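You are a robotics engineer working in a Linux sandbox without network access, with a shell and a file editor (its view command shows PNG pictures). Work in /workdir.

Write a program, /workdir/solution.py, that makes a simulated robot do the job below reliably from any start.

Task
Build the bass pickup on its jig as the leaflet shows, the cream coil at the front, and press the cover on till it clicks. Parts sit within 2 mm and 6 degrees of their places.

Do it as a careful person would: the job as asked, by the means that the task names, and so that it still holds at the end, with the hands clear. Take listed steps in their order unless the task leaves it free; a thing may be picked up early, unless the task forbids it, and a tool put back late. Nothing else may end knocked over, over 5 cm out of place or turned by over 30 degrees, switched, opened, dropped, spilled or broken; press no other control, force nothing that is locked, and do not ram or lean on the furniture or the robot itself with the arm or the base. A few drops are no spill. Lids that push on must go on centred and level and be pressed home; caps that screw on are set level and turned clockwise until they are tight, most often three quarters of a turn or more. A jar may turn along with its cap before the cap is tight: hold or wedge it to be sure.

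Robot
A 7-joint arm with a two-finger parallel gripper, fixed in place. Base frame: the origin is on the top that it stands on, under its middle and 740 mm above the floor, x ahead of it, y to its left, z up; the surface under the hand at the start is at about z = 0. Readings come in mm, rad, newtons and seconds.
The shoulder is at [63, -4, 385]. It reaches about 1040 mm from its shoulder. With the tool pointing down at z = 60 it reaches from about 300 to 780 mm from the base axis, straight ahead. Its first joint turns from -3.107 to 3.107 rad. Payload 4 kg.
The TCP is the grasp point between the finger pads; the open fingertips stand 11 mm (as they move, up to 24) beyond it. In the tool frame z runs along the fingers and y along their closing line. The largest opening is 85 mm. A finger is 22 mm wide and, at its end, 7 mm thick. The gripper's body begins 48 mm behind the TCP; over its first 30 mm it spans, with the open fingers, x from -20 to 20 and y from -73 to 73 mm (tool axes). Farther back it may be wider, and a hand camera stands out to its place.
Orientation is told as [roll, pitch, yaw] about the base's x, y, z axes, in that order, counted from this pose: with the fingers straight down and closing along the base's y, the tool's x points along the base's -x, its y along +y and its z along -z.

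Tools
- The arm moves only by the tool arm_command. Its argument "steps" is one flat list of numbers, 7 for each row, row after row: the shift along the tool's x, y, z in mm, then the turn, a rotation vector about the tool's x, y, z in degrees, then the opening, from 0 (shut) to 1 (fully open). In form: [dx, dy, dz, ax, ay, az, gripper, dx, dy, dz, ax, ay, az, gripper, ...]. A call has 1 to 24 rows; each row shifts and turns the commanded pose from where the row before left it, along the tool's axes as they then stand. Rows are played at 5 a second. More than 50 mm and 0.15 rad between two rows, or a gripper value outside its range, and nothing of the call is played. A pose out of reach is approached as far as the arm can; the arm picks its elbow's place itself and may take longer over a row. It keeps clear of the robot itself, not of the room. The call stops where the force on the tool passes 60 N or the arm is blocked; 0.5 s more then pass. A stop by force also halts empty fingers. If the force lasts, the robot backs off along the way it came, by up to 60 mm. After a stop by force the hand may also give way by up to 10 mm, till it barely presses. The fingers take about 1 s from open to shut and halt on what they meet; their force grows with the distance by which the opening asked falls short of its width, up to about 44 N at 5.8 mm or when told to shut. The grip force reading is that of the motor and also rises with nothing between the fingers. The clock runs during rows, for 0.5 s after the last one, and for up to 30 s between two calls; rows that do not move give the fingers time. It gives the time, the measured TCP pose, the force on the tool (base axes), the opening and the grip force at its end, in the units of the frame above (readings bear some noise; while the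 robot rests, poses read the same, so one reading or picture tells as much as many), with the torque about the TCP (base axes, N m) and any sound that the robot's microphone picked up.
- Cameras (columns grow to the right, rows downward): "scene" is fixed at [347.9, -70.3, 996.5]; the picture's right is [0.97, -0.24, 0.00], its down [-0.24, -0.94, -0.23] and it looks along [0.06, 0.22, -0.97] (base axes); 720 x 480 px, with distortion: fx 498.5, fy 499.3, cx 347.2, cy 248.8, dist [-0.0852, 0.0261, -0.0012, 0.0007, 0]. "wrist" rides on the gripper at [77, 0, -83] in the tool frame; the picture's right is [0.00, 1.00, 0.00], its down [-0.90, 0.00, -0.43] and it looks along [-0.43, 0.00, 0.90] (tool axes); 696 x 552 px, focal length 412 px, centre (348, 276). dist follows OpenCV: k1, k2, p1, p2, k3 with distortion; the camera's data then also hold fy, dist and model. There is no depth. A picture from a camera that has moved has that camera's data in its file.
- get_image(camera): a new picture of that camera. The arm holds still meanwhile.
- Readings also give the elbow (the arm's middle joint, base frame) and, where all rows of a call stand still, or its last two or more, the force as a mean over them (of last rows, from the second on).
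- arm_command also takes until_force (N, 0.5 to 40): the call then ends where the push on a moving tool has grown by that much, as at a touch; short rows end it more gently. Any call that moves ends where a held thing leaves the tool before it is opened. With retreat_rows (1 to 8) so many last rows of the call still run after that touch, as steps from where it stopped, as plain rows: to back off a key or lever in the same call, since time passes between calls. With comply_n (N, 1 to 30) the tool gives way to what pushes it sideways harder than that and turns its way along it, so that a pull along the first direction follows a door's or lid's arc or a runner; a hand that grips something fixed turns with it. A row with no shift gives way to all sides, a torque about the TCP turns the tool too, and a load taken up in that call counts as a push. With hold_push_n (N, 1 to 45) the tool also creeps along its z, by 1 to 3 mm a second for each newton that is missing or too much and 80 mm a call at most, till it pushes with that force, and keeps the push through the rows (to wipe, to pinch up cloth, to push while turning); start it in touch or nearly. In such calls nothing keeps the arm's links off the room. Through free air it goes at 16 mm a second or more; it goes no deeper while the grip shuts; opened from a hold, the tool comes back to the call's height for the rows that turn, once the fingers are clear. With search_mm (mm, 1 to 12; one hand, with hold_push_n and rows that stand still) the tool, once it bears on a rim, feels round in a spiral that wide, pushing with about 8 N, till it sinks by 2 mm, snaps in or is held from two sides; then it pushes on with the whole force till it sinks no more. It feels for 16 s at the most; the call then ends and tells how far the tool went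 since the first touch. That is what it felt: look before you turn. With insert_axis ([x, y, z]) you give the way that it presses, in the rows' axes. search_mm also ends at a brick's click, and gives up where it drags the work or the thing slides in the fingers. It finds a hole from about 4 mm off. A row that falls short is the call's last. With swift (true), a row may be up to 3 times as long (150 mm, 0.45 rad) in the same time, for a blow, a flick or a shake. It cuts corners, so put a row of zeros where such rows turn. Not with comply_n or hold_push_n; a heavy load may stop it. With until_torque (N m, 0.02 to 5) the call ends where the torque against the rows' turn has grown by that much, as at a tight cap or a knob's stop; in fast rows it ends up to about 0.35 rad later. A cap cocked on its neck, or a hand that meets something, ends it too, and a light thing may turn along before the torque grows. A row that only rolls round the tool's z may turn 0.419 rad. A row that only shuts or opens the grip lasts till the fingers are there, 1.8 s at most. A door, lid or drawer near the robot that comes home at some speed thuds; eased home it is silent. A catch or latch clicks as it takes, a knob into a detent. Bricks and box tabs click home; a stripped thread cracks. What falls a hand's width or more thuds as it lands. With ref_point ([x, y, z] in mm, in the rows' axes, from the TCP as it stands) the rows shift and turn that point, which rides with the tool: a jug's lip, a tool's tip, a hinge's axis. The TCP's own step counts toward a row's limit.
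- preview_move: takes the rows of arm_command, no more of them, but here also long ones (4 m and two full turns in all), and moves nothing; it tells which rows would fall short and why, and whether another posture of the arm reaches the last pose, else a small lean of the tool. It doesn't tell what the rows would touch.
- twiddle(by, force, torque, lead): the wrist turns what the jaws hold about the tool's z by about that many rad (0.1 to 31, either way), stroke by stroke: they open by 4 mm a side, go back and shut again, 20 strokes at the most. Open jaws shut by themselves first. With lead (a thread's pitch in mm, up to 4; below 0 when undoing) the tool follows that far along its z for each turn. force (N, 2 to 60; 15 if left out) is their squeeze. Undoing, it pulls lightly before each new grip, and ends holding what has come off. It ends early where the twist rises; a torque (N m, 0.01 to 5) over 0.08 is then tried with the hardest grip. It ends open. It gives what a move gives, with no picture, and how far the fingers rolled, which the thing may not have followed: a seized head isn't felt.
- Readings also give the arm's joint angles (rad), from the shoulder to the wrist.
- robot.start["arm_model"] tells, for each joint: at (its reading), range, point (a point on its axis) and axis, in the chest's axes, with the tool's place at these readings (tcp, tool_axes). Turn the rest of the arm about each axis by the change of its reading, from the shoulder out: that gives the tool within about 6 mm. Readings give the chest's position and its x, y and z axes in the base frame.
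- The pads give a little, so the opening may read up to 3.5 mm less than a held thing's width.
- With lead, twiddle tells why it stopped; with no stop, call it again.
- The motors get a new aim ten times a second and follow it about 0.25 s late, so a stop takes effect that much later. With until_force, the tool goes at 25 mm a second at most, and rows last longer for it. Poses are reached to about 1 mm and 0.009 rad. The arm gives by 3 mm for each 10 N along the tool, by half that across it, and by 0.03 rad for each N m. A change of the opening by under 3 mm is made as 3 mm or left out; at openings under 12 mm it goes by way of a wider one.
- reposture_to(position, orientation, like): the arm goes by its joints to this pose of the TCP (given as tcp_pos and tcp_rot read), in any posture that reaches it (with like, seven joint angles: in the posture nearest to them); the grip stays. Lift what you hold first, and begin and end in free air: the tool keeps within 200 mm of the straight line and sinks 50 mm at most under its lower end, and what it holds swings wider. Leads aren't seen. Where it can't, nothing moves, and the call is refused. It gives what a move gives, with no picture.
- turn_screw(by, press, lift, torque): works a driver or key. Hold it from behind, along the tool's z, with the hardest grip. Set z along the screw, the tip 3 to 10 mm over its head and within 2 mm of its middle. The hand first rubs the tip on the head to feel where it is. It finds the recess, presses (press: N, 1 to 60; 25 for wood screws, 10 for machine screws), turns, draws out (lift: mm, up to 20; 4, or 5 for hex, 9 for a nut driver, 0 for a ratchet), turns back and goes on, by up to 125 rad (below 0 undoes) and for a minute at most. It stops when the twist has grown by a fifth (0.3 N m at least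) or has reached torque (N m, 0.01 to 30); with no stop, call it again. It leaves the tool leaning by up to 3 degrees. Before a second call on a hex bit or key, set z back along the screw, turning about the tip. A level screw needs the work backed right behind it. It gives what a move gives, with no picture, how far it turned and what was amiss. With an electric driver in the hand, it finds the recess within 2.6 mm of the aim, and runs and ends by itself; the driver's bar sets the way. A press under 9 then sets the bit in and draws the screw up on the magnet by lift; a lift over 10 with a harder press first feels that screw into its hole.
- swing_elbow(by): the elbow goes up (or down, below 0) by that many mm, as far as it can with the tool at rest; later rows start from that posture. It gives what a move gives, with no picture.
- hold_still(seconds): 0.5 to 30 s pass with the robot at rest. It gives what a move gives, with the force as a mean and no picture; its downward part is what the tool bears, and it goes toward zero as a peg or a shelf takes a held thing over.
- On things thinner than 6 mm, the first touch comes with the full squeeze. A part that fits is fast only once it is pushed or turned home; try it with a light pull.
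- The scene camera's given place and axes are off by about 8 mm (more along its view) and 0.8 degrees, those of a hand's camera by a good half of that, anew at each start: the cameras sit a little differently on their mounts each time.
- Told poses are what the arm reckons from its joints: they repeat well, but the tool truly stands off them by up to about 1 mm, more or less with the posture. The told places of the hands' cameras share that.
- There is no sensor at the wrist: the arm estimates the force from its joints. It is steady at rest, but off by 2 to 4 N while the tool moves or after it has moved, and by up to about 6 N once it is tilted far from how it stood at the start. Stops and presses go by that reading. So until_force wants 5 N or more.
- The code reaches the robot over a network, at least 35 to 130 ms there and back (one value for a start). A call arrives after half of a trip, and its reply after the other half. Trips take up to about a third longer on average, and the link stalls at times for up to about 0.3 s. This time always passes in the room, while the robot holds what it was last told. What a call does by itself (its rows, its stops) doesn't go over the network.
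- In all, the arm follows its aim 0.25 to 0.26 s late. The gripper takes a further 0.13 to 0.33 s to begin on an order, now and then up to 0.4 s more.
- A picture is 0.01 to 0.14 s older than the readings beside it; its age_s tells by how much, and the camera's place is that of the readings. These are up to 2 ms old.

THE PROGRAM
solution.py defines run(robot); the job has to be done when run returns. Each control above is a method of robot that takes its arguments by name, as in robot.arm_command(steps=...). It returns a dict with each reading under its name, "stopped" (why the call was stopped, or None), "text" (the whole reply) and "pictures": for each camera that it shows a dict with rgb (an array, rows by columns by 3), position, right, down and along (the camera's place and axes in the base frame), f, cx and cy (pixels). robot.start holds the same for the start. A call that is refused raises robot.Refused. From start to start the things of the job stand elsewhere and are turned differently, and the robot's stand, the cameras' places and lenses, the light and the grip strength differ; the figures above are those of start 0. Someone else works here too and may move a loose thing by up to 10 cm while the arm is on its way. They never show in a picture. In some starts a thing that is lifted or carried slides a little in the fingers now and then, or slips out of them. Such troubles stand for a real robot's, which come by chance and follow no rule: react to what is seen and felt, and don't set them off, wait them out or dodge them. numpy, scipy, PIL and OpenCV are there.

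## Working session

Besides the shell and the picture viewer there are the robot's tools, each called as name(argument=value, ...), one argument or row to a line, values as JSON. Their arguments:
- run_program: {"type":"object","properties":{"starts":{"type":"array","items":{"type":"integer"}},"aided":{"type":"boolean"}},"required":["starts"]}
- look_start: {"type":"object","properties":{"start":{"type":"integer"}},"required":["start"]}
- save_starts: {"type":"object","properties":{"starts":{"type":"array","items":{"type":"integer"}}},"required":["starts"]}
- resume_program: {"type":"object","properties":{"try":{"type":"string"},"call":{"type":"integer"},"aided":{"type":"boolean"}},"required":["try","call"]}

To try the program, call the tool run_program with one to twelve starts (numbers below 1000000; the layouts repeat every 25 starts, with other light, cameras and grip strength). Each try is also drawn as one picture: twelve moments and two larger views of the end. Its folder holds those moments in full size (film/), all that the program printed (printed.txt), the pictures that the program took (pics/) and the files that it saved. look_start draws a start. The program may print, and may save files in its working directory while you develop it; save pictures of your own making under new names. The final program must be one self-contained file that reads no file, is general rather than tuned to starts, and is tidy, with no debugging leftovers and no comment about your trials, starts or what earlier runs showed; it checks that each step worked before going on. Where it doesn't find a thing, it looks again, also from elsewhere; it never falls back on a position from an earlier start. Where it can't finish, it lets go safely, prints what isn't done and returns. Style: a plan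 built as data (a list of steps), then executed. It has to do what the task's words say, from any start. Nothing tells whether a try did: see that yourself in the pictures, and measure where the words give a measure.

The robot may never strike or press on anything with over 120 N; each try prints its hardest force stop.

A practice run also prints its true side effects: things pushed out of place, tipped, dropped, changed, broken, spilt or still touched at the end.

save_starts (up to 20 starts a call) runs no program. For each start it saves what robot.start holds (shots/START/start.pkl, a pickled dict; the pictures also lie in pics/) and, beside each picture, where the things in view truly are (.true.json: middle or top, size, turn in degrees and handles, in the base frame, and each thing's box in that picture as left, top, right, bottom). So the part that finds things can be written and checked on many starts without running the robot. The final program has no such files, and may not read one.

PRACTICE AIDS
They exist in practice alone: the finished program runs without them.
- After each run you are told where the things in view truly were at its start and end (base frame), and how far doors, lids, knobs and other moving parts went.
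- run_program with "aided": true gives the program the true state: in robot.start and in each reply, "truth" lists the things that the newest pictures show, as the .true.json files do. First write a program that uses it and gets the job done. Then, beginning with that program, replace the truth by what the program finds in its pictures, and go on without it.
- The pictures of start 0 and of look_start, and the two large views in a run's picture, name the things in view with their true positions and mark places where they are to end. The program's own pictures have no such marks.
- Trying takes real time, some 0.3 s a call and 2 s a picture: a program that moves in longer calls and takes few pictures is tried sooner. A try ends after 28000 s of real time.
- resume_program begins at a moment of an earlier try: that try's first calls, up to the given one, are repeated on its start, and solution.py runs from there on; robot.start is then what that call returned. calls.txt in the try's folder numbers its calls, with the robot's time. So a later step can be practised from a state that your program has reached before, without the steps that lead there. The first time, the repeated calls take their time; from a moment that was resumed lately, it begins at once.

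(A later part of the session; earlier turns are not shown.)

```bash
cd /workdir && cat dev/core.py dev/kin.py dev/vis0.py dev/shapes.py
```

```text
import copy
import functools
import itertools
import math
from collections import namedtuple

import cv2
import numpy as np
from scipy import fft, ndimage
from scipy.spatial.transform import Rotation

rad = math.radians
UP = np.array([0.0, 0.0, 1.0])
DOWN = np.diag([-1.0, 1.0, -1.0])
SIDES = (1, -1)
QUARTERS = [(s, t) for s in SIDES for t in SIDES]


def turn(vector):
    return Rotation.from_rotvec(vector).as_matrix()


def turn_z(angle):
    return turn([0.0, 0.0, angle])


def rotvec(matrix):
    return Rotation.from_matrix(matrix).as_rotvec()


def unit(vector):
    return vector / np.maximum(np.linalg.norm(vector, axis=-1, keepdims=True), 1e-9)


def wrap(angle, period=2 * math.pi):
    return (angle + period / 2) % period - period / 2


class Pose:
    """A rigid frame: `a @ b` chains frames, `a(points)` maps points out of the frame."""

    def __init__(self, pos=(0, 0, 0), rot=None):
        self.pos = np.array(pos, float)
        self.rot = np.eye(3) if rot is None else np.array(rot, float)

    def __matmul__(self, other):
        return Pose(self(other.pos), self.rot @ other.rot)

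    def __call__(self, points):
        return np.asarray(points, float) @ self.rot.T + self.pos

    def inv(self):
        return Pose(-self.rot.T @ self.pos, self.rot.T)

    def shifted(self, shift):
        return Pose(self.pos + shift, self.rot)

    def raised(self, height):
        return self.shifted(UP * height)

    def nudged(self, step):
        return Pose(self.pos + step[:3], turn(step[3:]) @ self.rot)

    @property
    def yaw(self):
        return math.atan2(self.rot[1, 0], self.rot[0, 0])

    @property
    def tilt(self):
        return math.acos(min(1.0, abs(self.rot[2, 2])))


def flat(x, y, z=0.0, yaw=0.0):
    return Pose((x, y, z), turn_z(yaw))

import pickle, time  #dbg
LOG = []  #dbg
def trace(*a):  #dbg
    with open('trace.txt', 'a') as f: print(*a, file=f)  #dbg
def pp(p): return '(%.2f %.2f %.2f | %.2f %.2f %.2f)' % (*p.pos, *np.degrees(Rotation.from_matrix(p.rot).as_euler('xyz')))  #dbg
np.set_printoptions(precision=2, suppress=True, linewidth=200)  #dbg
class Spy:  #dbg
    def __init__(self, robot): self.robot, self.n, self.start, self.Refused = robot, 0, robot.start, robot.Refused  #dbg
    def __getattr__(self, name):  #dbg
        def call(**k):  #dbg
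            r = getattr(self.robot, name)(**k); self.n += 1  #dbg
            extra = [l for l in r['text'].split('\n') if l.split(':')[0] not in r or l.startswith('sound')] if name != 'get_image' else []  #dbg
            if r.get('heard'): trace('   heard', self.n, r['heard'])  #dbg
            if extra or (r['stopped'] and 'as much as was asked' not in r['stopped']): trace('   !', self.n, r.get('time'), r['stopped'], [l for l in extra if l != r['stopped']], {a: b for a, b in r.items() if 'search' in a or 'sound' in a})  #dbg
            return r  #dbg
        return call  #dbg
def checkpoint(b, step, tool=None):  #dbg
    P = lambda p: None if p is None else (p.pos, p.rot)  #dbg
    T = lambda ts: [(t.kind.name, P(t.pose)) for t in ts if t]  #dbg
    g = getattr(b, 'grasp', None)  #dbg
    pickle.dump(dict(jig=P(b.bench.jig), leaflet=P(b.bench.leaflet), hue=b.bench.hue, mount=P(b.arm.mount), aim=P(b.arm.aim), opening=b.arm.opening, loose=T(b.bench.loose), built=T(b.bench.built), held=T([b.held]), grasp=g and (P(g.tool), P(g.held), g.kind.name, *g[3:]), step=PLAN.index(step), tool=P(tool)), open('state_%d.pkl' % b.robot.n, 'wb'))  #dbg
    trace('  ckpt', b.robot.n)  #dbg


# ---------------------------------------------------------------- the arm's build

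AXIS = np.array([60.0, 0.0])
SHOULDER_HEIGHT, UPPER_ARM, FOREARM, HAND = 385.0, 420.8, 314.4, 309.5
WRIST_SPAN = (256.0, 727.0)
WRIST_BENT = 0.22
FULL_OPENING, NARROW = 85.0, 12.5
CAMERA = Pose((77.0, 0.0, -83.0), np.array([[0, 1, 0], [-0.9024, 0, -0.4309], [-0.4309, 0, 0.9024]]).T)


def block(hx, hy, top, foot=0.0, x=0.0, y=0.0):
    """A box as its low and high corner."""
    return (x - hx, y - hy, foot), (x + hx, y + hy, top)


def corners_of(boxes):
    return np.array([[(x, y, z) for x in box[:, 0] for y in box[:, 1] for z in box[:, 2]] for box in np.array(boxes)])


def skin_of(boxes, pitch):
    """Points on the faces of boxes, at most a pitch apart."""
    points = []
    for low, high in np.array(boxes, float):
        grid = np.stack(np.meshgrid(*(np.linspace(a, b, math.ceil(abs(b - a) / pitch) + 1) for a, b in zip(low, high))), -1)
        points.append(grid[((grid == low) | (grid == high)).any(-1)])
    return np.vstack(points)


def inside(boxes, points, margin=0.0):
    return ((points > boxes[:, :1] - margin) & (points < boxes[:, 1:] + margin)).all(2).any(0)


def tip_reach(width):
    """How far the fingertips stand beyond the TCP at this opening."""
    return 24.0 - 57.2 + math.sqrt(57.2 ** 2 - (width / 2 - 6) ** 2)


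def finger_boxes(width):
    half, tip = width / 2, tip_reach(width)
    return np.array([box for side in (1, -1) for box in (
        block(11, 3.5, tip, tip - 38, y=side * (half + 3.5)),
        block(7.5, 3.5, tip - 3, tip - 45, y=side * (half + 10.5)),
        block(20, 10, tip - 38, tip - 56, y=side * (half + 11)),
        block(20, 25, tip - 50, -75, y=side * (half + 26)))])


@functools.lru_cache(None)
def finger_skin(width, opening):
    """Points round the space that the ends of the fingers sweep as they shut from an opening to a width."""
    half, sweep, tip = width / 2, (opening - width) / 4, tip_reach(width)
    return skin_of([box for side in SIDES for box in (
        block(11, 3.5 + sweep, tip, tip - 38, y=side * (half + 3.5 + sweep)),
        block(7.5, 3, tip - 4, tip - 38, y=side * (opening / 2 + 10)))], 3.0)


@functools.lru_cache(None)
def hand_skin(opening):
    """Points round the hand behind its fingers: linkage, body, wrist and camera."""
    return skin_of([block(20, 38 + 0.41 * opening, -25, -78), block(32, 40, -52, -78), block(42, 45, -78, -HAND),
                    block(20, 20, -66, -115, x=80), block(45, 48, -140, -185, x=40)], 16.0)


STAND_BOXES = np.array([block(101, 169, 104, 73, x=21, y=48), block(28, 28, 700, 104, x=-15, y=165),
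                        block(48, 48, 400, 0, x=60)])


def azimuth(pos):
    return math.atan2(pos[1] - AXIS[1], pos[0] - AXIS[0])


def polar(pose):
    """A tool pose as azimuth, radius, height, lean (two numbers) and twist about the first joint."""
    bearing = azimuth(pose.pos)
    local = turn_z(-bearing) @ pose.rot @ DOWN
    lean = unit(np.cross(UP, local[:, 2])) * math.acos(min(1.0, local[2, 2]))
    twist = Pose(rot=turn(-lean) @ local).yaw % (2 * math.pi) - 2 * math.pi
    return np.array([bearing, np.linalg.norm(pose.pos[:2] - AXIS), pose.pos[2], lean[0], lean[1], twist])


def from_polar(bearing, radius, z, lean_x, lean_y, twist):
    return Pose((AXIS[0] + radius * math.cos(bearing), AXIS[1] + radius * math.sin(bearing), z),
                turn_z(bearing) @ turn([lean_x, lean_y, 0]) @ turn_z(twist) @ DOWN)


def posture(pose):
    """The joint angles, elbow up, for a tool pose; None out of reach, near a joint's end, or where the wrist might flip."""
    wrist = pose((0, 0, -HAND))
    out, up = np.linalg.norm(wrist[:2] - AXIS), wrist[2] - SHOULDER_HEIGHT
    span = math.hypot(out, up)
    if not WRIST_SPAN[0] < span < WRIST_SPAN[1] or out < 150:
        return None
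    elbow = math.acos((span ** 2 - UPPER_ARM ** 2 - FOREARM ** 2) / (2 * UPPER_ARM * FOREARM))
    shoulder = math.atan2(out, up) - math.acos((UPPER_ARM ** 2 + span ** 2 - FOREARM ** 2) / (2 * UPPER_ARM * span))
    hand = turn([0, -shoulder - elbow, 0]) @ turn_z(-azimuth(wrist)) @ pose.rot
    if hand[0, 2] < WRIST_BENT or hand[2, 2] < math.cos(1.95):
        return None
    swivel = math.atan2(hand[1, 2], hand[0, 2])
    hand = turn_z(-swivel) @ hand
    roll = wrap(math.pi - math.atan2(hand[1, 0], hand[1, 1]))
    return np.array([azimuth(wrist), shoulder, 0.0, elbow, -swivel, math.acos(hand[2, 2]), roll])


# ---------------------------------------------------------------- outlines

def stroke(a, b, facing=UP, pitch=2.5, least=1):
    """Edge samples along a straight line; each row is point, tangent and the side it is seen from."""
    a, b = np.array(a, float), np.array(b, float)
    n = max(least, int(np.linalg.norm(b - a) / pitch) - 1)
    s = (np.arange(n)[:, None] + 1) / (n + 1)
    return np.hstack([a + (b - a) * s, np.tile(np.r_[unit(b - a), facing], (n, 1))])


def ring(x, y, z, radius, start=0.0, sweep=2 * math.pi, side=0, pitch=2.0):
    """Edge samples along a level arc, seen from above (side 0), from outside (side 1) or from in between."""
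    n = max(10, int(abs(sweep) * radius / pitch))
    t = start + sweep * (np.arange(n) + 0.5) / n
    out = np.stack([np.cos(t), np.sin(t), 0 * t], 1)
    return np.hstack([[x, y, z] + radius * out, np.cross(UP, out), unit(side * out + (1 - side) * UP)])


def rectangle(hx, hy, z, side=0, x=0.0, y=0.0, pitch=2.5, least=1):
    corners = [(x + hx, y - hy, z), (x + hx, y + hy, z), (x - hx, y + hy, z), (x - hx, y - hy, z)]
    outward = [(1, 0, 0), (0, 1, 0), (-1, 0, 0), (0, -1, 0)]
    return np.vstack([stroke(corners[k], corners[(k + 1) % 4], np.multiply(outward[k], side) if side else UP, pitch, least)
                      for k in range(4)])


def oval(half, radius, z, side=0):
    return np.vstack([edge for s in (1, -1) for edge in (
        ring(s * half, 0, z, radius, -s * math.pi / 2, math.pi, side),
        stroke((-half, s * radius, z), (half, s * radius, z), (0, s * side, 0) if side else UP))])


def moved(edges, pose):
    return np.hstack([pose(edges[:, :3]), edges[:, 3:6] @ pose.rot.T, edges[:, 6:] @ pose.rot.T])


def rod(x, y, radius, foot, top):
    return np.array([x, y, foot]), np.array([x, y, top]), radius


class Shape:
    """Edges to look for, solid boxes (low and high corner), rods (two ends and a radius), and the outline from above."""

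    def __init__(self, edges, boxes=(), rods=(), outline=None):
        self.edges = np.vstack(edges)
        self.boxes = np.array(boxes, float).reshape(-1, 2, 3)
        self.rods = rods
        self.reach = np.abs(self.boxes).max(initial=0.0)
        self.outline = self.edges[self.edges[:, 8] > 0.5] if outline is None else outline

    def seen_from(self, eye):
        """Points and tangents of the edges that face an eye given in the shape's own frame."""
        rows = [self.edges]
        for start, end, radius in self.rods:
            aside = np.cross(unit(end - start), eye - start)
            toward = unit(np.cross(aside, end - start))
            share = min(1.0, radius / np.linalg.norm(aside))
            for side in SIDES:
                out = radius * (share * toward + side * math.sqrt(1 - share ** 2) * unit(aside))
                rows.append(stroke(start + out, end + out, toward, 1.5))
        rows = np.vstack(rows)
        faces = np.sum(unit(eye - rows[:, :3]) * rows[:, 6:], 1) > 0.15
        return rows[faces, :3], rows[faces, 3:6]


def hidden_by(boxes, points, eye):
    """Which points lie behind one of the boxes, all given in one frame."""
    ray = eye - points
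    ray = np.where(np.abs(ray) < 1e-6, 1e-6, ray)
    t = (boxes[:, :, None, :] - points) / ray
    near, far = t.min(1).max(2), t.max(1).min(2)
    return ((near < far) & (far > 0.004) & (near < 1)).any(0)


def sample(image, uv):
    return cv2.remap(image, np.asarray(uv, np.float32), None, cv2.INTER_LINEAR)


def camera_of(picture):
    return Pose(picture["position"], Rotation.from_matrix(
        np.array([picture["right"], picture["down"], picture["along"]]).T).as_matrix())


class View:
    """A picture with its camera; one from the wrist is placed by the tool's pose and the camera's mount on it."""

    def __init__(self, picture, tool=None, mount=None, width=None):
        self.tool = tool
        self.camera = camera_of(picture) if tool is None else tool @ mount
        self.focal = np.array([picture["f"], picture.get("fy", picture["f"])])
        self.centre = np.array([picture["cx"], picture["cy"]]) - 0.5
        self.dist = picture.get("dist")
        self.rgb = picture["rgb"]
        self.image = cv2.GaussianBlur(self.rgb.astype(np.float32), (0, 0), 0.8)
        self.noise = max(0.25, float(np.median(np.linalg.norm(self.image[::3, 2:] - self.image[::3, :-2], axis=2))) / 2)
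        self.clear = np.zeros(self.rgb.shape[:2], np.uint8)
        self.clear[4:-4, 4:-4] = 1
        if tool is not None:
            stand = np.minimum(STAND_BOXES, (np.inf, np.inf, 230.0))
            own = np.zeros_like(self.clear)
            for corners in self.project(np.vstack([tool(corners_of(finger_boxes(width))), corners_of(stand)])):
                cv2.fillConvexPoly(own, cv2.convexHull(np.round(corners).astype(np.int32)), 1)
            self.clear[cv2.dilate(own, np.ones((7, 7), np.uint8)) > 0] = 0

    def unmasked(self):
        view = copy.copy(self)
        view.clear = np.pad(np.ones_like(self.clear[4:-4, 4:-4]), 4)
        return view

    def project(self, points):
        local = (points - self.camera.pos) @ self.camera.rot
        xy = local[..., :2] / np.maximum(local[..., 2:], 5.0)
        if self.dist is not None:
            k1, k2, p1, p2, k3 = self.dist
            x, y = np.clip(xy[..., 0], -1.3, 1.3), np.clip(xy[..., 1], -1.3, 1.3)
            r2 = x * x + y * y
            gain = 1 + r2 * (k1 + r2 * (k2 + r2 * k3))
            xy = np.stack([x * gain + 2 * p1 * x * y + p2 * (r2 + 2 * x * x),
                           y * gain + p1 * (r2 + 2 * y * y) + 2 * p2 * x * y], -1)
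        return xy * self.focal + self.centre

    def rays(self, uv):
        xy = (np.asarray(uv, float) - self.centre) / self.focal
        return unit(np.concatenate([xy, np.ones_like(xy[..., :1])], -1) @ self.camera.rot.T)

    def on_plane(self, uv, z):
        ray = self.rays(uv)
        return self.camera.pos + ray * (z - self.camera.pos[2]) / np.minimum(ray[..., 2:], -1e-3)

    def shows(self, points):
        u, v = np.round(self.project(points)).astype(int).T
        rows, columns = self.clear.shape
        return self.clear[np.clip(v, 0, rows - 1), np.clip(u, 0, columns - 1)] > 0

    def edges_near(self, points, tangents, reach):
        """For each point: the image normal, how far along it the best edge lies, and that edge's clarity (0 to 1)."""
        uv = self.project(points)
        along = unit(self.project(points + 0.2 * tangents) - uv)
        normal = along[:, ::-1] * (1, -1)
        offsets = np.arange(-math.ceil(reach) - 1.5, math.ceil(reach) + 1.6, 0.5)
        profile = sum(sample(self.image, (uv + s * along)[:, None] + offsets[:, None] * normal[:, None])
                      for s in (-1.8, 0.0, 1.8)) / 3
        slope = np.linalg.norm(profile[:, 3:] - profile[:, :-3], axis=2) / 1.5 / self.noise
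        offsets = (offsets[3:] + offsets[:-3]) / 2
        before, here, after = slope[:, :-2], slope[:, 1:-1], slope[:, 2:]
        clarity = np.where((here >= before) & (here > after), here ** 2 / (here ** 2 + 9), 0)
        best = np.argmax(clarity * here ** 0.3 * np.exp(-0.5 * (offsets[1:-1] / reach) ** 2), 1)
        k = np.arange(len(uv))
        bend = np.minimum(before[k, best] - 2 * here[k, best] + after[k, best], -1e-6)
        shift = offsets[1:-1][best] + np.clip(0.25 * (before[k, best] - after[k, best]) / bend, -0.3, 0.3)
        return normal, shift, clarity[k, best]


# ---------------------------------------------------------------- the things, in mm, each about the middle of its foot

HOLES = (-28.5, -9.5, 9.5, 28.5)
ROW = 11.65
JIG_TOP = 25.6


def slab(hx, hy, top, *more_edges):
    return Shape([rectangle(hx, hy, top, least=8), rectangle(hx, hy, 0.0, 1, least=8), *more_edges], [block(hx, hy, top)])


JIG = Shape([rectangle(79.8, 47.8, 11.4), rectangle(62.7, 18.7, JIG_TOP), rectangle(62.7, 18.7, 11.4, 1)]
            + [ring(56 * s, 0, 35.0, 1.17) for s in SIDES],
            [block(79.8, 47.8, 11.4), block(62.7, 18.7, JIG_TOP)] + [block(1.8, 1.8, 34.5, x=56 * s) for s in SIDES],
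            [rod(56 * s, 0, 2.52, JIG_TOP, 32.5) for s in SIDES])

PLATE = Shape([rectangle(47.5, 27.3, 2.7), rectangle(47.5, 27.3, 0.0, 1), rectangle(44.0, 25.0, 5.9),
               rectangle(41.08, 5.38, 5.9), rectangle(41.08, 5.38, 2.95, -1)]
              + [rectangle(41.08, 3.0, 5.9, y=20.9 * s) for s in SIDES]
              + [ring(56 * s, 0, 2.95, 2.72) for s in SIDES]
              + [stroke((63 * s, -8, 2.95), (63 * s, 8, 2.95), pitch=1.5) for s in SIDES]
              + [stroke((48 * s, 8.04 * t, 2.95), (63 * s, 8.04 * t, 2.95), pitch=1.5) for s, t in QUARTERS]
              + [ring(x, ROW * s, 5.9, 4.97) for x in HOLES for s in SIDES],
              [block(47.5, 27.3, 2.7), block(63, 8, 2.7), block(43.8, 24.8, 2.9)]
              + [block(43.8, 6.2, 5.7, y=ROW * s) for s in SIDES]
              + [block(1.3, 1.3, 19, x=39.5 * s, y=ROW * t) for s, t in QUARTERS],
              [rod(39.5 * s, ROW * t, 1.29, 6.0, 16.0) for s, t in QUARTERS])

COIL = Shape([oval(32.55, 11.3, 11.0)] + [ring(x, 0, 11.0, 4.8) for x in HOLES]
             + [ring(39.5 * s, 0, 11.0, 1.53) for s in SIDES],
             [block(35, 11.2, 10.9), block(40, 8.3, 10.9), block(43.2, 3.7, 10.9)])

COVER = Shape([rectangle(46.7, 27.3, 23.0), rectangle(42.5, 21.9, 23.0), rectangle(46.7, 27.3, 0.0, 1)],
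              [block(46.6, 2.6, 22.9, y=24.6 * s) for s in SIDES] + [block(2.0, 27.2, 22.9, x=44.6 * s) for s in SIDES])

POLE = Shape([ring(0, 0, 23.0, 3.9, pitch=1.0), ring(0, 0, 22.15, 4.75, side=0.5), ring(0, 0, 0.85, 4.75, side=1, pitch=1.2)],
             [block(4.3, 1.8, 22.1), block(1.8, 4.3, 22.1), block(3.3, 3.3, 22.1), block(2.7, 2.7, 22.9)],
             [rod(0, 0, 4.75, 0.8, 22.2)])
LYING_POLE = Shape([moved(ring(0, 0, 22.15, 4.75, side=0.5, pitch=1.0), Pose((-11.5 * s, 0, 4.75), turn([0, s * math.pi / 2, 0])))
                    for s in SIDES], [block(10.5, 3.3, 8.05, 1.45), block(10.5, 1.5, 9.2)],
                   [(np.array([-10.7, 0, 4.75]), np.array([10.7, 0, 4.75]), 4.75)], rectangle(11.5, 4.75, 4.75, pitch=1.5))

BAR = slab(40.5, 4.95, 10.0)
SPACER = slab(40.4, 2.42, 10.0)
FLAT_SPACER = slab(40.4, 4.95, 4.9)
LEANING_SPACER = Shape([moved(rectangle(40.4, half, rise, least=8), Pose((0, 0, 2.3), turn([rad(roll), 0, 0])))
                        for half, rise, roll in ((4.95, 2.45, -28), (2.45, 4.95, 62), (2.45, 4.95, -118))],
                       [block(40.3, 3.5, 3.0), block(40.3, 1.5, 5.0, y=-2)], outline=rectangle(40.4, 5.5, 2.0))
SLOTTED_BLOCK = slab(52, 46, 12.0, rectangle(41, 5.5, 12.0))
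POLE_BLOCK = slab(64, 34, 16.0)
PLATE_BLOCK = slab(50, 18, 16.0)
TRAY = slab(62.5, 52.5, 22.0)
LEAFLET_FOOT = Shape([stroke((-190, 0, 1), (190, 0, 1))])
```

```bash
cd /workdir && cat dev/vis1.py dev/fit.py dev/find.py
```

```text
# ---------------------------------------------------------------- searching pictures

LEVEL = 3.0


class Chart:
    """A level grid of cells about a frame, on which a set of pictures is laid out."""

    def __init__(self, views, frame, half_x, half_y, cell):
        self.frame, self.cell = frame, cell
        x, y = np.meshgrid(np.arange(-half_x, half_x, cell), np.arange(-half_y, half_y, cell))
        self.ground = frame(np.dstack([x, y, 0 * x]))
        self.size = x.shape
        self.padded = [cv2.getOptimalDFTSize(n + int(90 / cell)) for n in self.size]
        self.views = views
        self.spectra = {}

    def blend(self, z, layer_of):
        """The mean, over the pictures as they would lie at height z, of a layer made from each; steep views count most."""
        total, weights = 0.0, np.full(self.size, 1e-3, np.float32)
        points = (self.ground + (0, 0, z)).astype(np.float32)
        for view in self.views:
            uv = view.project(points).astype(np.float32)
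            seen = cv2.erode(cv2.remap(view.clear, uv, None, cv2.INTER_NEAREST), None) > 0
            if seen.any():
                weight = seen * np.clip(unit(view.camera.pos - points)[..., 2] - 0.35, 0, 1) ** 2
                total = total + weight * layer_of(view, sample(view.image, uv), seen)
                weights += weight
        return total / weights

    @staticmethod
    def edge_layer(view, image, seen):
        """Edges as complex numbers of twice their direction, near 1 in size where they are clear."""
        gx, gy = cv2.Sobel(image, -1, 1, 0), cv2.Sobel(image, -1, 0, 1)
        xx, yy, xy = (np.einsum("ijk,ijk->ij", a, b) for a, b in ((gx, gx), (gy, gy), (gx, gy)))
        return (yy - xx - 2j * xy) / (xx + yy + 12 * np.median((xx + yy)[seen]) + 1)

    def spectrum(self, level):
        if level not in self.spectra:
            field = np.zeros(self.size) + self.blend(level * LEVEL, self.edge_layer)
            self.spectra[level] = fft.fft2(field.astype(np.complex64), self.padded)
        return self.spectra[level]

    def search(self, shape, heights=(0.0,), yaws=45, keep=1, apart=10.0):
        """Scores and level poses, with the foot at one of the heights, at which the shape's top edges are best seen."""
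        edges = shape.outline
        levels = np.round(edges[:, 2] / LEVEL).astype(int)
        best, best_yaw, best_z = np.zeros((3,) + self.size)
        for yaw in np.arange(yaws) * math.pi / yaws:
            place = (edges[:, 0] + 1j * edges[:, 1]) * np.exp(1j * yaw) / self.cell
            cells = np.round([place.imag, place.real]).astype(int)
            doubled = ((edges[:, 3] + 1j * edges[:, 4]) * np.exp(1j * yaw)) ** 2 / len(edges)
            patterns = {}
            for level in set(levels):
                pattern = np.zeros(self.padded, np.complex64)
                np.add.at(pattern, tuple(cells[:, levels == level]), doubled[levels == level])
                patterns[level] = fft.fft2(pattern).conj()
            for z in heights:
                product = sum(self.spectrum(level + round(z / LEVEL)) * pattern for level, pattern in patterns.items())
                score = fft.ifft2(product).real[:self.size[0], :self.size[1]]
                better = score > best
                best[better], best_yaw[better], best_z[better] = score[better], yaw, z
        peaks = np.argwhere((best == ndimage.maximum_filter(best, int(2 * apart / self.cell) | 1)) & (best > 0.05))
        return [(best[cell], flat(*self.ground[cell][:2], best_z[cell], self.frame.yaw + best_yaw[cell]))
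                for cell in sorted(map(tuple, peaks), key=lambda cell: -best[cell])[:keep]]


def in_sight(view, points, things):
    seen = view.shows(points)
    for thing in things:
        into = thing.pose.inv()
        if np.linalg.norm(into(points[0])) < thing.shape.reach + 160:
            seen &= ~hidden_by(thing.shape.boxes, into(points), into(view.camera.pos))
    return seen


def match(view, shape, pose, others, reach):
    """Compares the edges of a shape with a picture.

    Gives, for each edge point in sight, how its place in the picture changes with the shape's pose (6 columns)
    and with the camera's (6 more), how far off it is in pixels, and how clear the edge is.
    """
    eye = pose.inv()(view.camera.pos)
    local, tangents = shape.seen_from(eye)
    points = pose(local)
    seen = ~hidden_by(shape.boxes, local, eye) & in_sight(view, points, others) if len(local) else np.zeros(0, bool)
    if not seen.any():
        return np.zeros((0, 12)), np.zeros(0), np.zeros(0)
    normal, miss, clarity = view.edges_near(points[seen], tangents[seen] @ pose.rot.T, reach)
    ahead = view.camera.inv()(points[seen])
    gain = np.c_[normal, -np.sum(normal * ahead[:, :2], 1) / ahead[:, 2]] * view.focal[0] / ahead[:, 2:]
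    own = gain @ view.camera.rot.T @ pose.rot
    return np.c_[own, np.cross(local[seen], own), -gain, -np.cross(ahead, gain)], miss, clarity


def solve(matches, reach, slack, strayed):
    """The step that best explains the matches, with outliers played down, and how well they then agree (0 to 1)."""
    slopes, miss, clarity = map(np.concatenate, zip(*matches))
    slopes, stiffness = slopes[:, :len(slack)], 1 / np.square(slack)
    step = np.zeros(len(slack))
    for scale in np.geomspace(reach, 0.3 * reach, 5):
        weight = clarity / (1 + ((miss - slopes @ step) / scale) ** 2) ** 2 / scale ** 2 / 4
        step = np.linalg.solve(slopes.T * weight @ slopes + np.diag(stiffness),
                               slopes.T @ (weight * miss) - stiffness * strayed)
    return step, np.sum(clarity * np.exp(-((miss - slopes @ step) / 0.9) ** 2)) / (len(miss) + 5)


def stepped(pose, step):
    return pose @ Pose(step[:3], turn(step[3:6]))


ON_TABLE = np.array([20, 20, 0.6, 0.002, 0.002, 0.3])
AS_BEFORE = np.array([20, 20, 0.15, 0.002, 0.002, 0.3])
LEVEL_REST = np.array([20, 20, 2.0, 0.002, 0.002, 0.3])
ROLLING = np.array([0, 0, 0, 0.15, 0, 0])
PROPPED = np.array([20, 20, 10, 0.06, 0.3, 0.3])
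ANYHOW = np.array([20, 20, 10, 0.3, 0.3, 0.3])


def fit(shape, pose, views, slack=ON_TABLE, others=(), reaches=(7, 4, 2.5, 1.5)):
    """Moves a pose till the shape's edges lie on those in the pictures; slack limits each of its six freedoms."""
    strayed, score = np.zeros(6), 0.0
    for reach in reaches:
        step, score = solve([match(view, shape, pose, others, reach) for view in views], reach, slack, strayed)
        pose, strayed = stepped(pose, step), strayed + step
    return pose, score


def best_fit(shape, guesses, *args, doubt=0.0):
    """The best of the fits from several guesses; doubt marks each down for every mm that it lies off the first guess."""
    ends = corners_of(shape.boxes[:1])[0]

    def merit(result):
        return result[1] - doubt * np.linalg.norm(result[0](ends) - guesses[0](ends), axis=1).mean()
    return max((fit(shape, guess, *args) for guess in guesses), key=merit)


def along(pose):
    """Guesses along a shape's length, since one end edge is easily taken for another."""
    return [pose @ flat(shift, 0) for shift in (0, 2.5, -2.5, 5, -5, 8, -8)]


def calibrate(jig, mount, views, height_slack=1.0):
    """Finds the jig's pose together with the way the wrist camera sits on its mount."""
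    slack = np.array([30, 30, height_slack, 0.002, 0.002, 0.2, 8, 8, 8, 0.012, 0.012, 0.012])
    strayed = np.zeros(12)
    for reach in (20, 14, 9, 6, 4, 2.5, 1.5, 1.5):
        step, score = solve([match(view, JIG, jig, (), reach) for view in views], reach, slack, strayed)
        jig, mount, strayed = stepped(jig, step), stepped(mount, step[6:]), strayed + step
        for view in views:
            view.camera = view.tool @ mount
    return jig, mount, score


# ---------------------------------------------------------------- telling things apart

class Kind:
    """One way a thing may lie: its shape, its tint against the table's, and the heights at which to seek it."""

    def __init__(self, name, shape, tint, count=1, heights=(0,), least=0.5, part=None):
        self.name, self.shape, self.tint, self.count, self.heights, self.least = name, shape, tint, count, heights, least
        self.part = part or name
        self.toppled = part is not None
        self.spread = {STEEL: (0.15, 0.22, 2.0), BRASS: (0.1, 0.15, 2.0)}.get(tint, (0.1, 0.15, 0.5))


class Thing:
    def __init__(self, kind, pose, score=1.0):
        self.kind, self.shape, self.pose, self.score = kind, kind.shape, pose, score
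        self.failed_grasps = []


WOOD, MAPLE, STEEL, BRASS = (0.25, 0.37, 0.25), (0.16, 0.29, 0.55), (0.06, 0.08, 0.3), (0.24, 0.68, 0.1)
ANY_REST = (0, 9, 12, 15)
KINDS = {kind.name: kind for kind in (
    Kind("base plate", PLATE, BRASS, least=0.35),
    Kind("cover", COVER, STEEL),
    Kind("slotted block", SLOTTED_BLOCK, WOOD, least=0.4),
    Kind("pole block", POLE_BLOCK, WOOD, least=0.4),
    Kind("plate block", PLATE_BLOCK, WOOD, least=0.35),
    Kind("tray", TRAY, (0.87, 0.09, -0.2), least=0.2),
    Kind("cream coil", COIL, (0.10, 0.22, 0.5), heights=ANY_REST, least=0.35),
    Kind("black coil", COIL, (0.07, 0.05, -0.65), heights=ANY_REST, least=0.35),
    Kind("bar", BAR, (0.04, 0.02, -0.45), heights=ANY_REST, least=0.4),
    Kind("spacer", SPACER, MAPLE, count=2, heights=ANY_REST),
    Kind("pole piece", POLE, STEEL, count=8, heights=ANY_REST, least=0.38),
    Kind("lying pole piece", LYING_POLE, STEEL, count=8, heights=ANY_REST, least=0.42, part="pole piece"),
    Kind("flat spacer", FLAT_SPACER, MAPLE, count=2, heights=(0, 12, 15), least=0.52, part="spacer"),
    Kind("leaning spacer", LEANING_SPACER, MAPLE, count=2, heights=(12,), least=0.5, part="spacer"))}


def tint_of(rgb):
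    """Colour as the logarithms of red over green, green over blue, and brightness."""
    logs = np.log(rgb + 6)
    return np.stack([logs[..., 0] - logs[..., 1], logs[..., 1] - logs[..., 2], logs.mean(-1)], -1)


def table_tint(view, hue):
    """The table's tint in this picture: the hue is the camera's own, the brightness changes with the exposure."""
    tints = tint_of(view.image[::6, ::6][view.clear[::6, ::6] > 0])
    off = np.linalg.norm(tints[:, :2] - hue, axis=1)
    return np.r_[hue, np.median(tints[off <= max(0.035, np.quantile(off, 0.03)), 2])]


def top_points(shape):
    """Points spread over the top faces of a shape."""
    shares = np.array([(x, y, 1) for x in np.linspace(0.1, 0.9, 7) for y in (0.25, 0.5, 0.75)])
    return np.vstack([low + shares * (high - low) for low, high in shape.boxes])


def nearest_views(views, pose, count=4):
    showing = [view for view in views if view.shows(pose.pos[None])[0]]
    return sorted(showing, key=lambda view: np.linalg.norm(view.camera.pos - pose.pos))[:count]


def tint_fits(thing, views, hue, others, leeway=1.0):
    points = thing.pose(top_points(thing.shape))
    tints = [tint_of(sample(view.image, view.project(points[seen])[None]))[0] - table_tint(view, hue)
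             for view in views for seen in [in_sight(view, points, others)] if seen.any()]
    return bool(tints) and np.linalg.norm((np.median(np.vstack(tints), 0) - thing.kind.tint) / thing.kind.spread) < leeway


def overlaps(thing, other):
    points = other.pose.inv()(thing.pose(top_points(thing.shape) * (1, 1, 0.7)))
    return inside(other.shape.boxes, points, np.array([1.5, 1.5, 8 if thing.kind.part == other.kind.part else -0.5])).mean() > 0.2


def is_borne(thing, others):
    """Whether the table or another thing lies right under it."""
    under = thing.pose(top_points(thing.shape) * (1, 1, 0)) - 1.5 * UP
    return under[:, 2].min() < 1.5 or any(inside(other.shape.boxes, other.pose.inv()(under), 1.0).any() for other in others)


def seek_plate(kind, chart, hue, others):
    """The plate may lean on something: fits it to the brass-coloured patch from a range of tilts."""
    def brass(view, image, seen):
        return tint_of(image)[..., 1] - hue[1] > 0.5
    patches = ndimage.label(ndimage.gaussian_filter(chart.blend(10.0, brass) + np.zeros(chart.size), 2) > 0.4)[0]
    sizes = np.bincount(patches.ravel())[1:] * chart.cell ** 2
    for label in np.flatnonzero((sizes > 2000) & (sizes < 12000)):
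        points = chart.ground[patches == label + 1, :2]
        x, y = np.linalg.eigh(np.cov(points.T))[1][:, 1]
        middle = flat(*points.mean(0), 0, math.atan2(y, x))
        views = nearest_views(chart.views, middle)
        tilts = [(0, 0), (14, 0), (-14, 0), (0, 22), (0, -22)] + [(12 * s, 16 * t) for s, t in QUARTERS]
        guesses = [middle @ Pose((0, 0, 12 if any(tilt) else 4), turn(np.radians([tilt[1], tilt[0], 0]))) for tilt in tilts]
        if views:
            pose, score = best_fit(PLATE, guesses, views, ANYHOW, others, (14, 10, 7, 5, 4, 2.5, 1.5))
            shifted = [pose @ flat(dx, dy) for dx, dy in ((0, 0), (7, 0), (-7, 0), (15, 0), (-15, 0), (0, 4), (0, -4))]
            yield Thing(kind, *best_fit(PLATE, shifted, views, ANYHOW, others))


def refine(shape, guess, views, slack, others, least):
    """Fits a shape from a level guess; where that fits poorly, it may lie tilted, with one end on something."""
    if shape is LEANING_SPACER:
        ways = [guess @ flat(0, y, 0, yaw) for y in (0, 2, -2) for yaw in (0, math.pi)]
        guess, slack = best_fit(shape, ways, views, slack + ROLLING, others, (4, 2.5))[0], slack + ROLLING
    pose, score = fit(shape, guess, views, slack, others, (4, 2.5, 1.5))
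    if score > 0.7 * least and shape in (BAR, SPACER, FLAT_SPACER, LEANING_SPACER):
        pose, score = best_fit(shape, along(pose), views, slack, others, (2.5, 1.5))
    if 0.5 * least < score < 0.7 and len(views) > 1 and shape in (BAR, SPACER, FLAT_SPACER, COIL, COVER):
        tilted, better = best_fit(shape, [guess @ Pose(rot=turn([0, pitch, 0])) for pitch in (0.14, -0.14)], views, PROPPED, others)
        if better - 0.15 > score:
            return tilted, better - 0.15
    return flat(*pose.pos, pose.yaw), score


def seek_level(kind, chart, others, plausible, heights=None, slack=LEVEL_REST):
    heights = heights or kind.heights
    if kind.shape is POLE:
        guesses = [guess for z in heights for guess in chart.search(POLE, (z,), 1, 40, 6.0)]
    else:
        guesses = chart.search(kind.shape, heights, 45, 200, 3.0 if kind.part == "spacer" else 6.0)
    for score, guess in guesses:
        if score > 0.6 * kind.least and plausible(Thing(kind, guess)):
            pose, agreement = refine(kind.shape, guess, nearest_views(chart.views, guess), slack, others, kind.least)
            yield Thing(kind, pose, (score + agreement) / 2)


def find_things(chart, hue, known, wanted):
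    """The things that a chart's pictures show besides the known ones, at places that are wanted."""
    things = list(known)

    def plausible(thing):
        return wanted(thing.pose.pos) and not any(overlaps(thing, other) for other in things) \
            and tint_fits(thing, nearest_views(chart.views, thing.pose), hue, things)

    def missing(kind):
        return sum(thing.kind.part == kind.part for thing in things) < kind.count

    def merit(thing):
        return thing.score - thing.kind.least - 0.25 * (thing.shape is not PLATE and not is_borne(thing, things))

    for part in dict.fromkeys(kind.part for kind in KINDS.values()):
        seen = [thing for kind in KINDS.values() if kind.part == part and missing(kind)
                for thing in (seek_plate(kind, chart, hue, things) if kind.shape is PLATE
                              else seek_level(kind, chart, things, plausible))]
        for thing in sorted(seen, key=merit, reverse=True):
            if missing(thing.kind) and merit(thing) > 0 and plausible(thing):
                things.append(thing)
    return things[len(known):]


IN_HAND = np.array([[2.0, 0.25, 1.2], [0.004, 0.05, 0.004]])


def find_in_hand(thing, view, width):
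    """Where a picture shows the held thing, in the tool's frame, and how well; the pads leave it three freedoms."""
    fingers = Thing(Kind("fingers", Shape([np.zeros((0, 9))], finger_boxes(width - 1.2)), None), view.tool)
    slack = np.sqrt(np.square(IN_HAND) @ np.square(thing.pose.rot)).ravel()
    guesses = [view.tool @ thing.pose.shifted((guess.pos - thing.pose.pos) * (1, 0, 1) + (0, 0, slide))
               for slide in (0, 3, 6, 9, -3) for guess in along(thing.pose)]
    pose, score = best_fit(thing.shape, guesses, [view.unmasked()], slack, [fingers], doubt=0.018)
    return view.tool.inv() @ pose, score


def find_again(thing, view, hue, others):
    """The thing as a close picture shows it at or near the place where it was, or None."""
    def plausible(seen):
        return np.linalg.norm(seen.pose.pos - thing.pose.pos) < 12 and tint_fits(seen, [view], hue, others)

    if thing.shape is PLATE or thing.pose.tilt > 0.03:
        seen = [Thing(thing.kind, *best_fit(thing.shape, along(thing.pose), [view], AS_BEFORE, others, doubt=0.01))]
    else:
        chart = Chart([view], flat(*thing.pose.pos[:2]), 66, 66, 0.8)
        seen = list(seek_level(thing.kind, chart, others, plausible, (thing.pose.pos[2],), AS_BEFORE))
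    trace('again', thing.kind.name, [(round(s.score, 2), pp(s.pose), plausible(s)) for s in sorted(seen, key=lambda s: -s.score)[:2]])  #dbg
    return max((one for one in seen if one.score > thing.kind.least and plausible(one)), key=lambda one: one.score, default=None)
```

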